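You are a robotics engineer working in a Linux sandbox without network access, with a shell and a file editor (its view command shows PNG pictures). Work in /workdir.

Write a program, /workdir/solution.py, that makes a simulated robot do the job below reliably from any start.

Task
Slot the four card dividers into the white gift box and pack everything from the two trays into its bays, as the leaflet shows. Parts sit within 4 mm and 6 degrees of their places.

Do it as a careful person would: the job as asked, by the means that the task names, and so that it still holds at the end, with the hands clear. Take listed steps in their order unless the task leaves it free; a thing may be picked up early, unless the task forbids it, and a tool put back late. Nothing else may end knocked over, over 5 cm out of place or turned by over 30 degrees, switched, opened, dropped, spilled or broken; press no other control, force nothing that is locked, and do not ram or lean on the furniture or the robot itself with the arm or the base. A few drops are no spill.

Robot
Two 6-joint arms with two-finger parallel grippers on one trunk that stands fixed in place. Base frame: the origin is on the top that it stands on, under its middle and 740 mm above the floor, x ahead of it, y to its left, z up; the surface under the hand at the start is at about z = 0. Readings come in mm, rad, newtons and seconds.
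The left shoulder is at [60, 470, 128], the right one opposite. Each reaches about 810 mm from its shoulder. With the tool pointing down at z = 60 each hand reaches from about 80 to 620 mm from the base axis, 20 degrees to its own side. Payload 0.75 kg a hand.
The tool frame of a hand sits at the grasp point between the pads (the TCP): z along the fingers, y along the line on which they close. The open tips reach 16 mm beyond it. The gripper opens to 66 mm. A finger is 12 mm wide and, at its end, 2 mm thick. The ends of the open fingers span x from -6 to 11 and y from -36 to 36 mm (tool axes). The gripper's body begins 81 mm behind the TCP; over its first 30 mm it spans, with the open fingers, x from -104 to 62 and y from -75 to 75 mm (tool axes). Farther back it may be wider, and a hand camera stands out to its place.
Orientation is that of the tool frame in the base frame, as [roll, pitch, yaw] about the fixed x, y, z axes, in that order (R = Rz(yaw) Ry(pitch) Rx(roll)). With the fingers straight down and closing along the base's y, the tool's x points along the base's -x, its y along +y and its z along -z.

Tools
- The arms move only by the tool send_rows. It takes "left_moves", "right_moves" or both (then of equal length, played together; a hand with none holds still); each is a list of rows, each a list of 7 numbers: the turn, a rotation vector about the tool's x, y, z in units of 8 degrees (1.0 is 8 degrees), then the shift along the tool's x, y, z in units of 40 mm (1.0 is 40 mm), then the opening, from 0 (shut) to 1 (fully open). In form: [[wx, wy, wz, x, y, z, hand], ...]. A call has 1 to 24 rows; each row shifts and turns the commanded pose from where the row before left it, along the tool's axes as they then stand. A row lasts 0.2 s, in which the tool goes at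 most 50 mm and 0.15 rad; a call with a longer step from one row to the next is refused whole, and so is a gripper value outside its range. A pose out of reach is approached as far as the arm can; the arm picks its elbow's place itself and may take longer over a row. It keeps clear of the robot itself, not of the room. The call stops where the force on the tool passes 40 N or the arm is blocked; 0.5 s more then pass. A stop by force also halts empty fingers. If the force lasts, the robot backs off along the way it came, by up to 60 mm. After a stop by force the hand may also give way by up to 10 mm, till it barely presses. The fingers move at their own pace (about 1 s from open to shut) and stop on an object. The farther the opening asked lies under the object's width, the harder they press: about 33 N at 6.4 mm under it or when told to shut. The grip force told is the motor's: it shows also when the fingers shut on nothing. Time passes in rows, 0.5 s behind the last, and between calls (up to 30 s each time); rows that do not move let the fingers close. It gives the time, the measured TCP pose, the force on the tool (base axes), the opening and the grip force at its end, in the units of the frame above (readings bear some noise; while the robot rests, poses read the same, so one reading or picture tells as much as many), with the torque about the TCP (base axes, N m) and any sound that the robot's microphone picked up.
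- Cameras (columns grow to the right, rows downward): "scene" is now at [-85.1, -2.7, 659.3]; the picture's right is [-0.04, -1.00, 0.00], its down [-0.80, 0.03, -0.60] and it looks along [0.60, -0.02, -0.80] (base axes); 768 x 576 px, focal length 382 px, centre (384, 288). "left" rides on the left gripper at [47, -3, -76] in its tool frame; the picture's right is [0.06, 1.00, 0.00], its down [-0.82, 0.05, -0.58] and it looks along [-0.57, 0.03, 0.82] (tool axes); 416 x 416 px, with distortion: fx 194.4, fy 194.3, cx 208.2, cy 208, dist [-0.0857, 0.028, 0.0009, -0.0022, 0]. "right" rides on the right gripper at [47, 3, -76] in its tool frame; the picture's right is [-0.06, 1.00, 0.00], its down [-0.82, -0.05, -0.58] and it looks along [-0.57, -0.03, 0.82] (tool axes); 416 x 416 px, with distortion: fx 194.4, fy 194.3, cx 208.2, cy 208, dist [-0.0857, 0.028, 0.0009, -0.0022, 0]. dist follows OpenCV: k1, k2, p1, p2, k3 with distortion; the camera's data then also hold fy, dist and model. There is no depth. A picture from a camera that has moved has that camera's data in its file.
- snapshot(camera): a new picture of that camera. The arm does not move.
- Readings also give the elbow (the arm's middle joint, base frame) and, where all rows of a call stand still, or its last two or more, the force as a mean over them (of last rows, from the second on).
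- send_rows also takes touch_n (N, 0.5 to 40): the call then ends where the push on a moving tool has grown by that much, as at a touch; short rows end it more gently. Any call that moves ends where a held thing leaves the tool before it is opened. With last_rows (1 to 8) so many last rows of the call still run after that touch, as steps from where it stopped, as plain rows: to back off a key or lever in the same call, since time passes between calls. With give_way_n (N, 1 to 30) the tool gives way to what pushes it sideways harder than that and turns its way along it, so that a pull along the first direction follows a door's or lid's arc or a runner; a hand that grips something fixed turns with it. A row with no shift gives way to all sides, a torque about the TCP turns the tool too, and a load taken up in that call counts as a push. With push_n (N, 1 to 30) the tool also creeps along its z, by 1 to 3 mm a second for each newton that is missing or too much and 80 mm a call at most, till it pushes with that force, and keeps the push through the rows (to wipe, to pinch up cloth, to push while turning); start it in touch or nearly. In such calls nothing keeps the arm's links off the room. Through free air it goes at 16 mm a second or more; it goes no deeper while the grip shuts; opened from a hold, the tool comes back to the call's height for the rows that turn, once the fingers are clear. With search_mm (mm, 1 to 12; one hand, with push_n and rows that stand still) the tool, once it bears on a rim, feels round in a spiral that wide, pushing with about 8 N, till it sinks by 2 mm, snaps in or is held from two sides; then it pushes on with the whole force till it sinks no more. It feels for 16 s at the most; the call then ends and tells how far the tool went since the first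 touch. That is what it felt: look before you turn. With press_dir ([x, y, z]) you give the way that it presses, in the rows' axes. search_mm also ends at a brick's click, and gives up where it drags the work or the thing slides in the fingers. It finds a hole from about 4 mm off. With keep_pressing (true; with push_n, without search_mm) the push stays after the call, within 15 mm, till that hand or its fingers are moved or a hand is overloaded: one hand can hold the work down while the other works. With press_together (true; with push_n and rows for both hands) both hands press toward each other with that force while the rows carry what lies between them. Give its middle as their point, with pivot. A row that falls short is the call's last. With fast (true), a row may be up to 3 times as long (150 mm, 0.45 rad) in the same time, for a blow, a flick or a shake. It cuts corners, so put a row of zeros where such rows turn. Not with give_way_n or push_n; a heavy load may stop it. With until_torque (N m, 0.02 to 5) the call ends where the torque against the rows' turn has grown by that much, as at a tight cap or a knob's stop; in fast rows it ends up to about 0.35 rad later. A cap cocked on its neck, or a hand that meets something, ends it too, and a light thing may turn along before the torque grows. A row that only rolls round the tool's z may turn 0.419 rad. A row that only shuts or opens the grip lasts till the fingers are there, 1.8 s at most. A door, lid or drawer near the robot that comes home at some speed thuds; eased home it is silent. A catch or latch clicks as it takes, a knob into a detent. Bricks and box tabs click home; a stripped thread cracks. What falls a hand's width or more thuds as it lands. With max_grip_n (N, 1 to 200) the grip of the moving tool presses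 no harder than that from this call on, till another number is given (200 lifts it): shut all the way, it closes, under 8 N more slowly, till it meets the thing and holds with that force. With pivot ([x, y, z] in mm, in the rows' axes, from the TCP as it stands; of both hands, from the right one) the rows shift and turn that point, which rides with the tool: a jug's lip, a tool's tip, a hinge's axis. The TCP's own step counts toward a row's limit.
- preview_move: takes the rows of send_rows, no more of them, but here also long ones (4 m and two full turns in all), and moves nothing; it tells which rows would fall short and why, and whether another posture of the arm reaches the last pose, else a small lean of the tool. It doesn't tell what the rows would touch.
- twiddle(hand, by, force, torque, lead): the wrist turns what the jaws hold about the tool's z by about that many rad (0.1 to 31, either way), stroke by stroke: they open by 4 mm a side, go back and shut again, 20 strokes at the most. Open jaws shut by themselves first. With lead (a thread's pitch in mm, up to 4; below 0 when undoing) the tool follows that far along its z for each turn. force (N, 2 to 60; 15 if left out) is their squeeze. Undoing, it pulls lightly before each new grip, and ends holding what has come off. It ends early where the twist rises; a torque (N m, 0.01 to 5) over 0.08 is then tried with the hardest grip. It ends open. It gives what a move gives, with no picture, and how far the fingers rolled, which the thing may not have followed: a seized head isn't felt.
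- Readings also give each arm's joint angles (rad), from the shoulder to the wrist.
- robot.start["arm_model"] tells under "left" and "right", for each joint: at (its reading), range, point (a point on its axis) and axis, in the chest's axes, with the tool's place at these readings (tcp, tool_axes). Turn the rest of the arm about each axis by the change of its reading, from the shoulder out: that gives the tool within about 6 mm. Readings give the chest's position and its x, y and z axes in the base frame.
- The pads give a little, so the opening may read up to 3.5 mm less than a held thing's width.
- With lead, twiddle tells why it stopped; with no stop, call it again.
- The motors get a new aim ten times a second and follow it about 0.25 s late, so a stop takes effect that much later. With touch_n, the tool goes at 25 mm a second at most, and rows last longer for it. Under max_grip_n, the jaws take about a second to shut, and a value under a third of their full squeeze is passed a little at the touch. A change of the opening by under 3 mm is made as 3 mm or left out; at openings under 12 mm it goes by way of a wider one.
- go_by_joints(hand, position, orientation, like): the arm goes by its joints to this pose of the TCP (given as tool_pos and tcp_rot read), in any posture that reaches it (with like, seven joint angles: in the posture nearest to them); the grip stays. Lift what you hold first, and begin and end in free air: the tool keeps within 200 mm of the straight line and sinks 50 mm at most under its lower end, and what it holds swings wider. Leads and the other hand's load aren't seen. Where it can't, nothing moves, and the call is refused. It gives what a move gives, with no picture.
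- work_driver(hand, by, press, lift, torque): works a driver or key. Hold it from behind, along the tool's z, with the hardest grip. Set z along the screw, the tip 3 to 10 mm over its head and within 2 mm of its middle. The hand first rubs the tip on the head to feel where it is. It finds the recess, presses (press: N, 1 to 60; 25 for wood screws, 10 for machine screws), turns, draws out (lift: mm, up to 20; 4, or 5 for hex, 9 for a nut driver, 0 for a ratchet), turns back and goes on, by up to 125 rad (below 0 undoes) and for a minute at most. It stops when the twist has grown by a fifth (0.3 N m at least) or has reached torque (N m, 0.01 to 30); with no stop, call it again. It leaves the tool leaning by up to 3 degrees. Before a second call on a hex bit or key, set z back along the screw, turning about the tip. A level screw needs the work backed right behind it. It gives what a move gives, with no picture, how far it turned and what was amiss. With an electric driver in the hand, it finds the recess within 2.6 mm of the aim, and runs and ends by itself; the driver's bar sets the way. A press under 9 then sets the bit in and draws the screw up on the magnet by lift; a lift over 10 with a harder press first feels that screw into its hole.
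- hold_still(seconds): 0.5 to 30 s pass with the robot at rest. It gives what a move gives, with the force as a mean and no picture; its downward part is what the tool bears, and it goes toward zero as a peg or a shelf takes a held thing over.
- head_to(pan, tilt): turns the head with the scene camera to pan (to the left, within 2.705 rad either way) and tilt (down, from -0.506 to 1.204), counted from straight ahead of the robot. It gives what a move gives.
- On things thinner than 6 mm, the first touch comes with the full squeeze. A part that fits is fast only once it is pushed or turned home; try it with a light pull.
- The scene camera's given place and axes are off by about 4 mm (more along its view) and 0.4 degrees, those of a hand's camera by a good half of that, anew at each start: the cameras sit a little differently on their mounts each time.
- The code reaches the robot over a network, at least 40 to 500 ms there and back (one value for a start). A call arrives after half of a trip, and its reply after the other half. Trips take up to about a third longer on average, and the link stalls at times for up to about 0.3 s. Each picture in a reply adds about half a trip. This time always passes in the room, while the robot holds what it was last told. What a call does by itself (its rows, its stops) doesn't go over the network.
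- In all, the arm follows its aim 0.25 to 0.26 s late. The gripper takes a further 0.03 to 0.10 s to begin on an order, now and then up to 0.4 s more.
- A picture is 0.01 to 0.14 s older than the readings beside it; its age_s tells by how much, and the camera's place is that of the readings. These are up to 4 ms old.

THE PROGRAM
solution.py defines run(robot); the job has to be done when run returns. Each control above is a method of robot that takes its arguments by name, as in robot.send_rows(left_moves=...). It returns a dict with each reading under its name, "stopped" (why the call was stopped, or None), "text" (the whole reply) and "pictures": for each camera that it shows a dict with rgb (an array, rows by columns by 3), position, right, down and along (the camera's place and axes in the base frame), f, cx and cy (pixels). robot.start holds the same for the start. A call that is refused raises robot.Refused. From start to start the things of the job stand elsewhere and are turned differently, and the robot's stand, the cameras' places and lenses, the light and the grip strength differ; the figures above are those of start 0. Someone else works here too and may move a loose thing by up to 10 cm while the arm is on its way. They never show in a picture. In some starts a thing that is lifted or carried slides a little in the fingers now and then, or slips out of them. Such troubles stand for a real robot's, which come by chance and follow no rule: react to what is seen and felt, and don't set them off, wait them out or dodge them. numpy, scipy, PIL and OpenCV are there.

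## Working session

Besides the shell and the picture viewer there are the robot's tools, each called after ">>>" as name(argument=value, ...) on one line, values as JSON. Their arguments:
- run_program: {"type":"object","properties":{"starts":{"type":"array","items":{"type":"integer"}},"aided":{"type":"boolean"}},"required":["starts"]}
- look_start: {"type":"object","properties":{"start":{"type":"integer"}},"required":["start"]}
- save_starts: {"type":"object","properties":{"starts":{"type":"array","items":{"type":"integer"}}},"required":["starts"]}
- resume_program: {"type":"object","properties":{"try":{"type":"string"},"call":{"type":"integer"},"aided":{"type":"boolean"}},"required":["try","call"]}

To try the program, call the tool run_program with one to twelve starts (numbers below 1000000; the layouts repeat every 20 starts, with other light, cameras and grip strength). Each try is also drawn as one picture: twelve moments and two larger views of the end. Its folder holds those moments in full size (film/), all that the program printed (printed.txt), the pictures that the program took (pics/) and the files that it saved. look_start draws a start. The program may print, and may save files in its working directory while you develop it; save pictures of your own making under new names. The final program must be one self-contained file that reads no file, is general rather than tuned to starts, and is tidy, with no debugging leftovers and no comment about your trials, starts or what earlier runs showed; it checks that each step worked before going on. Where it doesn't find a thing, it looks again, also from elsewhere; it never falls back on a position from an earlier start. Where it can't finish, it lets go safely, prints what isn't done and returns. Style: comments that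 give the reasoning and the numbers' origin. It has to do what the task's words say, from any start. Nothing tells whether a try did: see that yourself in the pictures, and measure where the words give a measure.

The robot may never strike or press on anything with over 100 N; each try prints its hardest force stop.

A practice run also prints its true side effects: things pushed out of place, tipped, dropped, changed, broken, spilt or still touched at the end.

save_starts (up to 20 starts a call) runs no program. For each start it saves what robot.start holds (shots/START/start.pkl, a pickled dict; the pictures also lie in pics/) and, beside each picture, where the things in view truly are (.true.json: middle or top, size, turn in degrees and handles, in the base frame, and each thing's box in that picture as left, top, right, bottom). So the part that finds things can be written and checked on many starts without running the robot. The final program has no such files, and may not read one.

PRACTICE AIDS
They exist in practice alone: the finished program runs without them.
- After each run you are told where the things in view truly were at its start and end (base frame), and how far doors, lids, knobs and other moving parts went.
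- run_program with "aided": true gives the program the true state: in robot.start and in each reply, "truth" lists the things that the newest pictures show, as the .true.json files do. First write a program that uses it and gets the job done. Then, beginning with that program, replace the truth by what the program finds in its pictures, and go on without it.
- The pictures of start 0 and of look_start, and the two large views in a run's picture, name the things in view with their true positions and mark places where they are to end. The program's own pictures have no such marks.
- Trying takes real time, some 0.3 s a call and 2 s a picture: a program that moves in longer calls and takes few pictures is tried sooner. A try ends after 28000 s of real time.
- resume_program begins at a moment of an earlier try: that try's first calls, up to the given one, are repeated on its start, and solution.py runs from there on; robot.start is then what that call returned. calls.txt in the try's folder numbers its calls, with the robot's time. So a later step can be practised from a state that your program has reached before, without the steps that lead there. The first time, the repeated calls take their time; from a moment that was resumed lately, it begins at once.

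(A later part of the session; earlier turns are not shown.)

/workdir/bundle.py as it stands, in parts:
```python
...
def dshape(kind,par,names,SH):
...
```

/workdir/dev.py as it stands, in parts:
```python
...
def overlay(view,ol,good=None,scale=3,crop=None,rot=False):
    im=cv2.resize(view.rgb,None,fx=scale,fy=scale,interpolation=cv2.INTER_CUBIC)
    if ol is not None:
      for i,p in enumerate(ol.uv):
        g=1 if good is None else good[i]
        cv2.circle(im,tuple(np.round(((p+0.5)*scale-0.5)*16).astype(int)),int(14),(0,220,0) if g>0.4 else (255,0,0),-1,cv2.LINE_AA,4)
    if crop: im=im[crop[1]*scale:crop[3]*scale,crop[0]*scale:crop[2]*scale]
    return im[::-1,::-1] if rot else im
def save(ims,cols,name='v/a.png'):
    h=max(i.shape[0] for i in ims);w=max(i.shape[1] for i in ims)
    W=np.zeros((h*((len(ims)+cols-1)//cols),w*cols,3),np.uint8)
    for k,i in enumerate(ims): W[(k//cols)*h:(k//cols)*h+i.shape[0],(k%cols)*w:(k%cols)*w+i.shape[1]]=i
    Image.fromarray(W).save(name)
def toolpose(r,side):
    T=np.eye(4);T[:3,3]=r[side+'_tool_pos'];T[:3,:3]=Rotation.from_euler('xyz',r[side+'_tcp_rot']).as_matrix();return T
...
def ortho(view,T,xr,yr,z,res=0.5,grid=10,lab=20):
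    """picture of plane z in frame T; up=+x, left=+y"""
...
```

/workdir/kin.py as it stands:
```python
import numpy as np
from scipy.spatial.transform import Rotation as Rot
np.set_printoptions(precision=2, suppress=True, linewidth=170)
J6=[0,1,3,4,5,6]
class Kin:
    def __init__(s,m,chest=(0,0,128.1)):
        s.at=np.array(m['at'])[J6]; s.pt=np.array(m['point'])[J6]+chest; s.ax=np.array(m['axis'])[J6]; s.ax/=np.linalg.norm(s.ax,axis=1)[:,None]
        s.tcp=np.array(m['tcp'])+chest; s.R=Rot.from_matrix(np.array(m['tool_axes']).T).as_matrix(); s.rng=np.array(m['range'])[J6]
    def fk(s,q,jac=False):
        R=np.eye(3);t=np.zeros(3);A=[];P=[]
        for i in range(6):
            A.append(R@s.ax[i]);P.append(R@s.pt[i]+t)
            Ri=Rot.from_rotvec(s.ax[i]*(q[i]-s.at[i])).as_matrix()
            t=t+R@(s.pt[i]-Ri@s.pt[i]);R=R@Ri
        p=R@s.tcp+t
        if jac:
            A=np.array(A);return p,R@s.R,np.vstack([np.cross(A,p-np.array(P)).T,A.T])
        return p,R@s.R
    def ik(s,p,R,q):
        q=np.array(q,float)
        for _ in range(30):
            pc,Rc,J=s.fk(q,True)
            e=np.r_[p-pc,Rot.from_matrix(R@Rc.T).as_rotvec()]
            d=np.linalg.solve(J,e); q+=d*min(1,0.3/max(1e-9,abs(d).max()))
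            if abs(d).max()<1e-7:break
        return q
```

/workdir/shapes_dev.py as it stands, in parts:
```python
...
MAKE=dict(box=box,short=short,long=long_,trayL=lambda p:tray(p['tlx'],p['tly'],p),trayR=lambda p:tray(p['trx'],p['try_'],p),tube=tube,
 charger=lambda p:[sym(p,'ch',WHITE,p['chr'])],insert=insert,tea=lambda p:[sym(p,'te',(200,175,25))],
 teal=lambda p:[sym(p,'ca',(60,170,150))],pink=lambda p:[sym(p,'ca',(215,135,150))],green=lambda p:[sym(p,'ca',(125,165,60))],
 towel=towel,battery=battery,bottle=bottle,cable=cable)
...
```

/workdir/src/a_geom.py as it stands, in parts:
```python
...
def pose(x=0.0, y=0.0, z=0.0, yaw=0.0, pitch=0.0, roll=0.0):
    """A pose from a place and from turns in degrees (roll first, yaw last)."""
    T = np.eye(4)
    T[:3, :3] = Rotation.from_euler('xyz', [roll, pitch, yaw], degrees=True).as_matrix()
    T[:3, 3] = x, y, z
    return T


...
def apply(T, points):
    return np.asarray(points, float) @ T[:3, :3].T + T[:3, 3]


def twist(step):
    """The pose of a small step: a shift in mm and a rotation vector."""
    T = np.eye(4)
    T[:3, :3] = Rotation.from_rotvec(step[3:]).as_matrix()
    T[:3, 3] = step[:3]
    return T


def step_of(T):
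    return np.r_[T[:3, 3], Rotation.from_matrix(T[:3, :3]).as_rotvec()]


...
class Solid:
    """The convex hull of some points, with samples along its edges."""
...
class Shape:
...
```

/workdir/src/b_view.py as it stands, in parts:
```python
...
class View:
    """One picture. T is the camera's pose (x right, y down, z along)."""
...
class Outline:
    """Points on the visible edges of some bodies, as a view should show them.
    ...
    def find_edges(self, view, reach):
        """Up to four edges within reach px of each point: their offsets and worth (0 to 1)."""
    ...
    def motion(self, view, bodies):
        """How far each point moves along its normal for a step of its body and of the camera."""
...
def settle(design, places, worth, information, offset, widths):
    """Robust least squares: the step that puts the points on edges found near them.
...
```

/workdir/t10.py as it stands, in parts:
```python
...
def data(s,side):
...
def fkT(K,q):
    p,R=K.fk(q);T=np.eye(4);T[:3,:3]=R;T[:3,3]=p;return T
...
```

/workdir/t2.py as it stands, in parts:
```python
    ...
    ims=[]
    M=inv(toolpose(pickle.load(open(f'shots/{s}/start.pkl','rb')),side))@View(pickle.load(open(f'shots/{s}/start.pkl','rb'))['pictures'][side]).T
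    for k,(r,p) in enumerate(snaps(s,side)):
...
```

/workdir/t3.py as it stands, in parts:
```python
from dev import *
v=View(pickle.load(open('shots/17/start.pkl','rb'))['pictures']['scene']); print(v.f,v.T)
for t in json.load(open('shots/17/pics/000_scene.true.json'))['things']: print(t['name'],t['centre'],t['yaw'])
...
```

```bash
cd /workdir; cat > t11.py <<'E'
from t10 import *
def chain(K,q,E):
    T=np.eye(4)
    for i in range(6):
        P=pose(*K.pt[i]);T=T@P@twist(E[i])@twist(np.r_[0,0,0,K.ax[i]*(q[i]-K.at[i])])@inv(P)
    F=np.eye(4);F[:3,:3]=K.R;F[:3,3]=K.tcp
    return T@F
for s in(7,0):
   for side in('left','right'):
    K,D=data(s,side);print('==',s,side,len(D))
    for name in ('split','full','tcpoff'):
        if name=='split': sig=np.r_[[3*DEG]*6,[1*DEG]*6,[3]*3,[.5*DEG]*3]
        if name=='tcpoff': sig=np.r_[[3*DEG]*6,[10]*3,[10]*3,[3]*3,[.5*DEG]*3]
        if name=='full': sig=np.r_[[3*DEG]*6,np.tile([3,3,3,1*DEG,1*DEG,1*DEG],6),[3]*3,[.5*DEG]*3]
        def res(z,raw=False):
            x=z*sig;o=[]
            for d in D:
                if name=='split': T=fkT(K,d['q']+x[:6]);T[:3,3]=fkT(K,d['q']+x[6:12])[:3,3]
                elif name=='tcpoff': T=pose(*x[6:9])@fkT(K,d['q']+x[:6])@pose(*x[9:12])
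                else: T=chain(K,d['q']+x[:6],x[6:42].reshape(6,6))
                T=T@inv(fkT(K,d['q']))@d['T']
                Tc=d['C']@inv(d['M']@twist(x[-6:]))
                o.append(np.r_[Tc[:3,3]-T[:3,3],step_of(Tc@inv(T))[3:]/DEG])
            o=np.array(o)
            return o if raw else np.r_[(o/[.4,.4,.4,.15,.15,.15]).ravel(),z]
        r=least_squares(res,np.zeros(len(sig)),loss='soft_l1',max_nfev=12);x=r.x*sig;o=res(r.x,True)
        print(name,'rms',np.sqrt((o**2).mean(0)),'off',x[:6]/DEG,'mount',x[-6:-3],x[-3:]/DEG)
        if name=='split': print('     pos',x[6:12]/DEG)
        if name=='tcpoff': print('     ',x[6:12])
        if name=='full' and s==0: print(x[6:42].reshape(6,6)/[1,1,1,DEG,DEG,DEG])
E
python t11.py; tail -26 o0.txt
```

```text
== 7 left 21
split rms [0.72 1.18 1.   0.2  0.19 0.05] off [ 1.34 -0.13 -0.13 -2.49  2.13 -2.67] mount [2.98 1.44 2.61] [ 0.02 -0.13 -0.07]
     pos [ 0.44 -0.04 -0.74 -2.4   1.    0.  ]
full rms [0.39 0.59 0.38 0.18 0.17 0.06] off [ 0.54 -0.03 -0.6  -2.22  1.82 -2.56] mount [2.69 2.26 1.17] [-0.02 -0.03 -0.01]
tcpoff rms [0.37 0.54 0.55 0.19 0.21 0.05] off [ 1.02 -0.15 -0.01 -2.5   1.95 -2.92] mount [ 0.24  0.23 -0.  ] [ 0.05 -0.13  0.  ]
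      [ 7.86 -1.49 -0.34 -2.25  2.65 -1.45]
== 7 right 25
split rms [0.73 0.64 1.05 0.32 0.25 0.08] off [ 0.52  0.15  0.15 -3.96  0.67  2.07] mount [-2.59  0.79  0.1 ] [-0.06  0.17  0.23]
     pos [ 0.57  0.22 -0.15 -2.59  0.1   0.  ]
full rms [0.41 0.51 0.55 0.17 0.26 0.06] off [ 0.87  0.56  0.25 -2.8   0.53  1.73] mount [-2.83  0.97 -0.44] [-0.03  0.23  0.29]
tcpoff rms [0.47 0.6  0.82 0.33 0.27 0.08] off [ 0.89  0.2   0.1  -3.87  0.69  2.48] mount [-0.2   1.16 -0.86] [-0.07  0.19  0.18]
      [ 0.88  4.12  0.98  0.19 -2.63  1.39]
== 0 left 20
split rms [0.52 0.59 0.58 0.21 0.13 0.05] off [ 0.2  -0.08 -0.08  0.64  1.02  3.08] mount [ 2.37  2.12 -0.15] [-0.09 -0.01 -0.16]
     pos [-0.15 -0.05 -0.47  0.27  0.68  0.  ]
full rms [0.27 0.57 0.41 0.13 0.11 0.04] off [ 0.18 -0.2  -0.3   0.49  0.77  2.57] mount [ 1.94  2.3  -0.9 ] [-0.03 -0.03 -0.15]
[[ 1.64  0.91 -0.56 -0.15  0.52 -0.02]
 [ 1.47 -0.68 -0.55  0.15 -0.22 -0.02]
 [ 0.55  0.45 -0.02 -0.07  0.03  0.11]
 [ 0.    1.11 -0.   -0.05  0.03 -0.03]
 [-0.71  0.53  0.02  0.03  0.1   0.26]
 [ 0.23 -0.61  1.58  0.23  0.04  0.23]]
tcpoff rms [0.42 0.32 0.73 0.2  0.14 0.05] off [ 0.12  0.08 -0.47  0.63  1.17  3.03] mount [ 0.17  0.31 -0.2 ] [-0.02 -0.04 -0.14]
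      [ 2.95  1.78 -1.87 -1.49  2.2  -3.71]
== 0 right 23
split rms [1.46 1.8  1.77 0.22 0.36 0.13] off [ 1.41 -0.01 -0.01 -5.45  1.54  2.54] mount [-1.81 -2.02  2.83] [ 0.09 -0.11  0.04]
     pos [ 1.09 -0.   -0.41 -3.9  -0.09  0.  ]
full rms [1.12 1.67 1.47 0.21 0.37 0.13] off [ 1.24 -0.34 -0.24 -4.33  1.21  1.91] mount [-2.01 -1.27  1.11] [ 0.05 -0.12  0.04]
[[ 1.96  2.85 -0.02 -0.27  0.26  0.14]
 [ 0.19  0.85 -0.01 -0.18 -0.28  0.14]
 [-0.3   0.23  0.03  0.12  0.11 -0.11]
 [ 0.14  0.8   0.51 -0.41 -0.27 -0.04]
 [ 0.7   0.45 -0.82 -0.38 -0.26 -0.38]
 [ 0.78  0.56 -1.76 -0.2   0.27 -0.21]]
tcpoff rms [1.14 1.72 1.5  0.23 0.36 0.14] off [ 1.51  0.16 -0.28 -5.43  1.6   2.66] mount [-0.16 -0.2   0.16] [ 0.09 -0.11  0.01]
      [ 3.72  5.89 -0.16  0.49 -1.87  2.84]
26 r 0.77 0.22 [ 7.13 -6.23 -2.03] [-4.73 -1.75  0.89] tool [ 4.85 -0.28 -1.63] [ 0.61 -0.28  2.25 -0.04  1.02  0.34]
27 r 0.79 0.37 [ 6.02 -7.42 -0.45] [-5.61 -1.75  0.08] tool [ 4.5  -3.78  0.18] [ 0.56 -0.2   2.02 -0.05  1.38  0.96]
28 r 0.68 0.37 [ 4.6  -2.81 -3.97] [-4.41 -1.49  1.07] tool [ 4.18 -0.71 -2.2 ] [ 0.66 -0.08  2.08  0.    0.87  0.53]
29 r 0.74 0.34 [ 2.14 -6.87 -3.8 ] [-6.21 -0.85  0.22] tool [6.   1.34 1.23] [0.41 0.26 1.54 0.15 1.55 0.02]
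30 r 0.72 0.34 [ 6.67 -6.04  0.33] [-5.02 -2.62  0.17] tool [ 5.49 -1.39  0.1 ] [ 0.66  0.11  1.75 -0.1   1.34  0.45]
31 r 0.70 0.35 [ 0.98 -5.6  -1.55] [-6.73 -0.91  0.15] tool [ 5.54 -3.33  2.09] [0.4  0.34 1.44 0.08 1.69 0.81]
32 r 0.73 0.24 [ 8.1  -2.56  1.91] [-4.2  -3.43  0.43] tool [ 4.38 -3.2  -0.35] [ 0.87  0.24  1.69 -0.2   1.26  0.87]
33 r 0.72 0.30 [ 6.57 -4.07  2.06] [-5.   -3.26 -0.09] tool [ 5.41 -2.26  1.13] [ 0.77  0.38  1.44 -0.11  1.53  0.62]
34 r 0.58 0.41 [ 5.21 -1.46 -4.89] [-5.23 -1.45  0.56] tool [ 2.34  4.79 -1.14] [ 0.64  0.32  1.55  0.13  1.12 -0.77]
35 r 0.70 0.31 [ 6.23 -5.88 -2.84] [-5.8  -0.83  0.57] tool [-1.45  5.7   0.25] [ 0.39 -0.13  2.03  0.06  1.37 -1.59]
36 r 0.68 0.31 [ 9.29 -6.22  2.16] [-5.4  -1.98  0.42] tool [2.18 5.31 0.48] [ 0.46 -0.05  1.97 -0.18  1.41 -1.02]
37 r 0.65 0.36 [ 6.66 -3.58  0.31] [-5.69 -2.08 -0.7 ] tool [0.26 5.8  1.88] [ 0.52  0.38  1.32 -0.08  1.66 -1.32]
38 r 0.75 0.31 [ 8.16 -2.01  1.69] [-5.03 -3.85 -0.38] tool [2.5  5.61 1.6 ] [ 0.79  0.43  1.31 -0.1   1.61 -0.99]
39 r 0.66 0.32 [ 7.12 -3.69  1.2 ] [-5.66 -2.06 -0.27] tool [0.74 5.83 1.34] [ 0.5   0.31  1.48 -0.13  1.56 -1.26]
40 r 0.71 0.34 [ 6.58 -5.9  -0.45] [-5.84 -1.36  0.21] tool [0.1  5.92 0.98] [ 0.39  0.05  1.79 -0.05  1.51 -1.38]
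41 r 0.65 0.26 [ 4.91 -4.16 -4.15] [-5.39 -1.11  0.94] tool [ 0.7   5.46 -0.9 ] [ 0.45 -0.    1.97  0.09  1.16 -1.22]
42 r 0.65 0.26 [ 7.92 -2.22 -1.88] [-4.67 -3.67 -0.65] tool [3.67 4.6  1.03] [ 1.    0.68  0.99  0.06  1.53 -0.58]
43 r 0.70 0.34 [ 6.06 -1.34 -5.1 ] [-4.88 -2.97 -0.18] tool [2.75 5.01 0.2 ] [ 0.9   0.57  1.17  0.15  1.36 -0.76]
44 r 0.60 0.38 [10.74 -6.63  1.25] [-4.91 -2.86  1.26] tool [ 0.55  5.51 -1.8 ] [ 0.91  0.38  1.52  0.1   1.09 -1.09]
45 r 0.76 0.24 [10.84  1.67  3.82] [-3.19 -4.23  0.2 ] tool [ 3.09  4.29 -0.27] [ 1.03  0.34  1.55 -0.3   1.27 -0.76]
46 r 0.51 0.53 [ 3.27 -6.03 -1.14] [-4.77 -2.47  0.  ] tool [ 0.25  5.28 -0.93] [ 0.84  0.45  1.4   0.12  1.08 -1.2 ]
47 r 0.71 0.40 [ 2.57 -3.66 -1.98] [-5.5  -2.85 -0.8 ] tool [ 4.21 -3.96  2.36] [0.78 0.69 0.94 0.11 1.75 1.05]
48 r 0.58 0.47 [ 3.74 -3.76 -1.96] [-4.51 -4.09 -0.77] tool [ 2.83 -5.13  1.83] [0.96 0.68 1.   0.02 1.64 1.29]
49 r 0.65 0.51 [ 3.96 -2.63  1.2 ] [-3.94 -3.78 -1.41] tool [ 2.42 -4.78  1.75] [ 0.95  0.68  0.91 -0.12  1.64  1.32]
50 r 0.56 0.38 [ 0.19  0.17 -9.29] [-4.91 -4.91 -0.2 ] tool [ 4.7  -4.94  1.33] [0.91 0.68 1.02 0.23 1.58 0.9 ]
51 r 0.34 0.73 [ 6.75 -9.92 -4.03] [ 2.21 -0.29 -1.17] tool [-2.12 -0.07  1.34] [ 0.8   0.57  1.17 -0.04  1.32  0.93]
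```

```bash
cd /workdir; cat > t12.py <<'E'
from t10 import *
s=7;cal={}
for side in('left','right'):
    K,D=data(s,side)
    sig=np.r_[[3*DEG]*6,[3]*3,[1*DEG]*3,[3]*3,[.3*DEG]*3]
    def true(x,q,Tr,K=K): return twist(x[6:12])@fkT(K,q+x[:6])@inv(fkT(K,q))@Tr
    def res(z):
        x=z*sig;o=[]
        for d in D:
            T=true(x,d['q'],d['T']);Tc=d['C']@inv(d['M']@twist(x[-6:]))
            o.append(np.r_[Tc[:3,3]-T[:3,3],step_of(Tc@inv(T))[3:]/DEG])
        return np.r_[(np.array(o)/[.4,.4,.4,.15,.15,.15]).ravel(),z]
    x=least_squares(res,np.zeros(18),loss='soft_l1',max_nfev=15).x*sig
    cal[side]=(true,x,D[0]['M']@twist(x[-6:]));print(x[-6:-3],D[0]['M'])
pickle.dump({k:v[1:] for k,v in cal.items()},open('cal7.pkl','wb'))
P=[p for p in pickle.load(open(f'runs/008_start{s}/pics.pkl','rb')) if p['tag']=='other']
ims=[]
for i,p in enumerate(P):
    T={k:cal[k][0](cal[k][1],np.array(p['r'][k+'_joint angles'])[J6],toolpose(p['r'],k)) for k in cal}
    v=View(p['pic']);v.T=T['left']@cal['left'][2];v.rgb=np.clip((v.rgb/255.)**.55*255,0,255).astype(np.uint8)
    print(p['r']['right_gripper_width'],apply(inv(T['right']),v.T[:3,3]))
    F=np.eye(4)
    if i==0: F[:3,:3]=np.array([[0,0,-1],[1,0,0],[0,-1,0]]).T;ims.append(ortho(v,T['right']@F,(-25,125),(-45,45),-36,0.2))
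    if i in(1,2,4): F[:3,:3]=np.array([[0,0,-1],[0,1,0],[1,0,0]]).T;ims.append(ortho(v,T['right']@F,(-25,125),(-5,85) if i==1 else (-45,45),0,0.2))
save(ims,4)
E
rm v/a.png; python t12.py
```

```text
[ 2.67  3.2  -0.16] [[  0.06  -0.82  -0.57  48.19]
 [  1.     0.05   0.04  -4.84]
 [ -0.    -0.58   0.82 -75.71]
 [  0.     0.     0.     1.  ]]
[-2.87  0.61  0.05] [[ -0.06  -0.82  -0.57  47.23]
 [  1.    -0.05  -0.03   3.17]
 [ -0.    -0.57   0.82 -75.88]
 [  0.     0.     0.     1.  ]]
65.9 [  3.93 214.02 -62.89]
65.9 [-216.56    4.61  -62.1 ]
25.9 [-214.75    4.56  -61.14]
25.9 [-148.25  156.53  -61.67]
25.9 [217.18  -4.11 -59.97]
```

View /workdir/v/a.png

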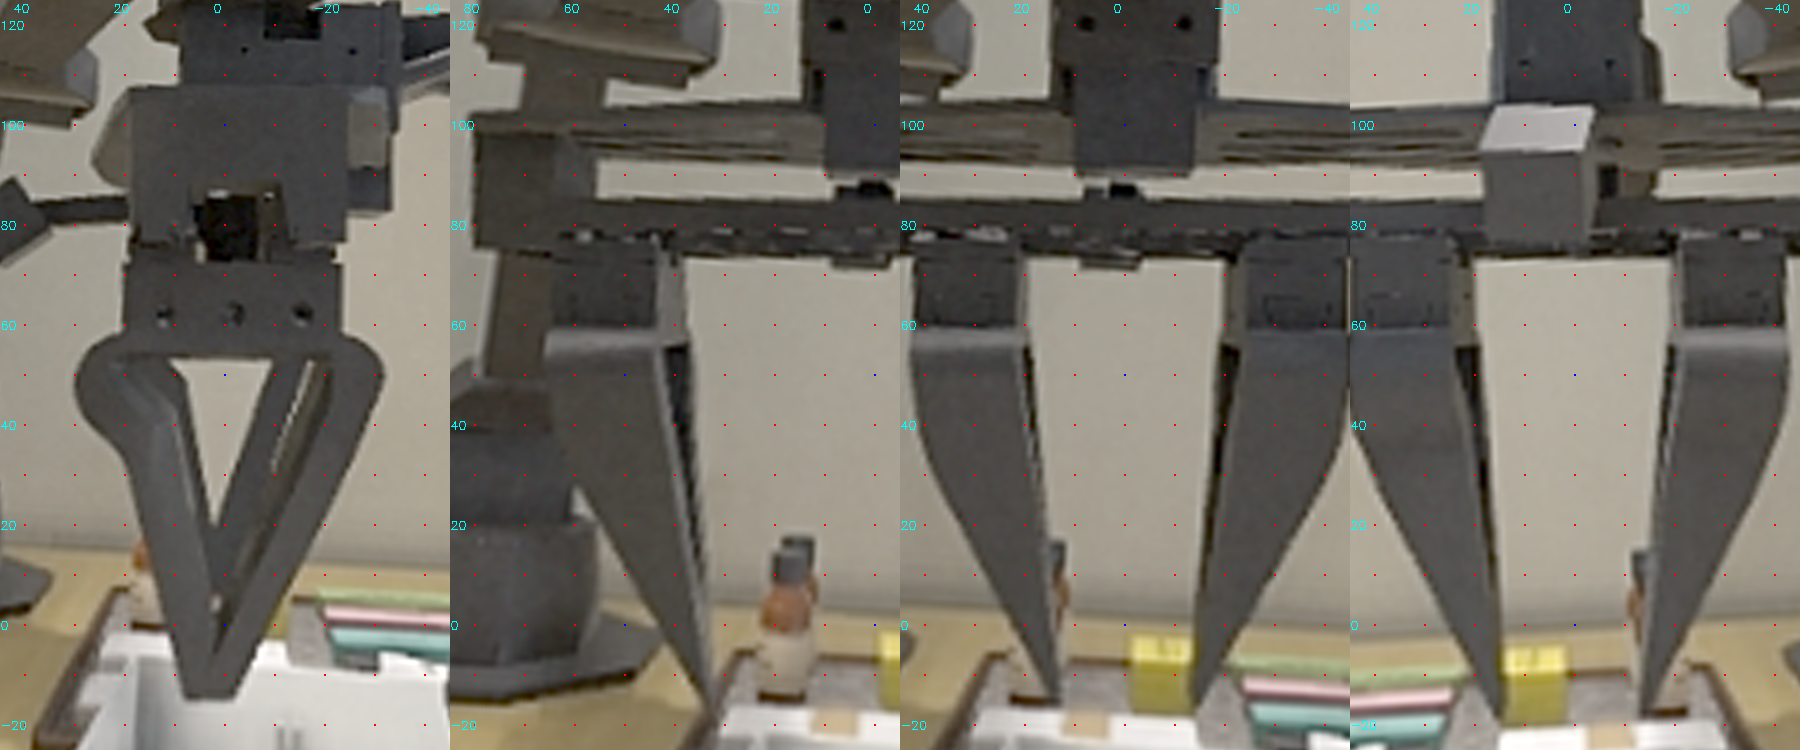

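```bash
cd /workdir; cat > t13.py <<'E'
from bundle import *
import shapes_dev as sd_
FP=dict(tz=16,xa0=-1.7,xb0=6.8,t0=1.5,xa1=-21,xb1=18,yia=2.5,yib=2.5,ta=20.5,tb=20.5,y0=0.)
def finger(p,s):
    z1=-25
    return [Solid([(p['xa0'],s*p['y0'],p['tz']),(p['xb0'],s*p['y0'],p['tz']),(p['xa0'],s*p['t0'],p['tz']),(p['xb0'],s*p['t0'],p['tz']),
      (p['xa1'],s*p['yia'],z1),(p['xb1'],s*p['yia'],z1),(p['xa1'],s*p['tb'],z1),(p['xb1'],s*p['tb'],z1)],BLACK)]
MAKE['fa']=lambda p:finger(p,1);MAKE['fb']=lambda p:finger(p,-1)
cal=pickle.load(open('cal7.pkl','rb'))
G=[] # groups: mount prior, sigma, [(view,width)]
for s in(7,0):
    P=pickle.load(open(f'runs/008_start{s}/pics.pkl','rb'))
    for side in('left','right'):
        ps=[p for p in P if p['side']==side and p['tag']=='finger'][:5]
        M=inv(toolpose(ps[0]['r'],side))@View(ps[0]['pic']).T
        G.append([cal[side][1] if s==7 else M,(.3,.2) if s==7 else (2.5,.25),[(View(p['pic']),p['r'][side+'_gripper_width']) for p in ps],M])
for s in range(20):
    st=pickle.load(open(f'shots/{s}/start.pkl','rb'))
    for side in('left','right'):
        v=View(st['pictures'][side]);M=inv(toolpose(st,side))@v.T;G.append([M,(2.5,.25),[(v,st[side+'_gripper_width'])],M])
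cur=[g[0].copy() for g in G];par=dict(FP);names=[k for k in FP if k not in('yib','ta')];n=6*len(G)+len(names)
U=pose(z=500,roll=180)
for it,(reach,widths) in enumerate(((14,(8,6,4)),(12,(6,4,3)),(8,(4,3,2)),(4,(2,1.4,1)),(2.5,(1,.7,.7)))):
    SH={k:Shape(MAKE[k](par)) for k in('fa','fb')};D={k:dshape(k,par,names,SH) for k in SH};A=[];PL=[];WO=[];ols=[]
    for i,g in enumerate(G):
      for v,w in g[2]:
        v.T=U@cur[i];bodies=[(SH['fa'],U@pose(y=w/2)),(SH['fb'],U@pose(y=-w/2))]
        ol=Outline(v,bodies,(0,1));ol.change=np.sign(ol.change.sum(1,keepdims=True))*np.ones(3)/3;pl,wo=ol.find_edges(v,reach);Jb,Jc=ol.motion(v,bodies)
        wo*=(ol.local[:,2:]>-20)*(ol.contrast[:,None]>.5)
        d=np.zeros((len(pl),n));d[:,6*i:6*i+6]=Jc
        for b,k in enumerate(('fa','fb')):
            m=ol.body==b
            for nm,dd in D[k].items(): d[m,6*len(G)+names.index(nm)]=(dd[ol.index[m]]*Jb[m,:3]).sum(1)
        A.append(d);PL.append(pl);WO.append(wo);ols.append((v,ol))
    sig=np.r_[np.concatenate([[g[1][0]]*3+[g[1][1]*DEG]*3 for g in G]),[3 if k not in('tz',) else .3 for k in names]]
    off=np.r_[np.concatenate([step_of(inv(c)@g[0]) for c,g in zip(cur,G)]),[FP[k]-par[k] for k in names]]
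    st,N,good=settle(np.vstack(A),np.vstack(PL),np.vstack(WO),np.diag(sig**-2.),off,widths)
    for i in range(len(G)): cur[i]=cur[i]@twist(st[6*i:6*i+6])
    for j,k in enumerate(names): par[k]+=st[6*len(G)+j]
    print(good.mean(),' '.join('%s=%.2f'%(k,par[k]) for k in names))
E=np.array([step_of(inv(g[3])@c) for c,g in zip(cur,G)]);E[:,3:]/=DEG
print(E[:4]);print('mean',E[4:].mean(0),'sd',E[4:].std(0));print(np.array([c[:3,3] for c in cur[4:]]).reshape(-1,2,3).mean(0),np.array([c[:3,3] for c in cur[4:]]).reshape(-1,2,3).std(0))
goods=np.split(good,np.cumsum([len(o.uv) for v,o in ols])[:-1])
save([overlay(*ols[i],goods[i],3,crop=(0,140,416,290)) for i in(0,3,5,24)],1)
E
rm v/a.png; python t13.py
```

```text
0.2359387973744809 tz=16.16 xa0=-0.70 xb0=7.79 t0=2.86 xa1=-21.73 xb1=16.68 yia=6.24 tb=20.78 y0=0.42
0.3387066284151833 tz=16.14 xa0=-1.41 xb0=8.50 t0=0.35 xa1=-21.11 xb1=17.08 yia=6.69 tb=19.58 y0=0.22
0.40408069033262145 tz=16.07 xa0=-1.36 xb0=8.94 t0=-0.26 xa1=-17.39 xb1=16.90 yia=4.77 tb=19.86 y0=0.08
0.41175044787106413 tz=15.93 xa0=-1.30 xb0=8.86 t0=0.05 xa1=-15.89 xb1=16.82 yia=4.02 tb=19.87 y0=0.71
0.4229805550705619 tz=15.87 xa0=-1.29 xb0=8.88 t0=0.03 xa1=-15.96 xb1=16.80 yia=4.07 tb=19.85 y0=0.82
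[[ 2.65  2.99  0.08 -0.1   0.07 -0.02]
 [-2.63  0.51 -0.38  0.1   0.29  0.24]
 [ 2.1   2.8  -1.45 -0.05 -0.04 -0.09]
 [-1.7  -1.48  0.74  0.   -0.21  0.08]]
mean [0.8  0.29 0.36 0.   0.   0.03] sd [1.67 1.4  2.93 0.04 0.06 0.13]
[[ 47.2   -2.81 -75.45]
 [ 47.2    3.08 -75.79]] [[1.58 1.28 2.83]
 [2.31 1.27 2.03]]
```

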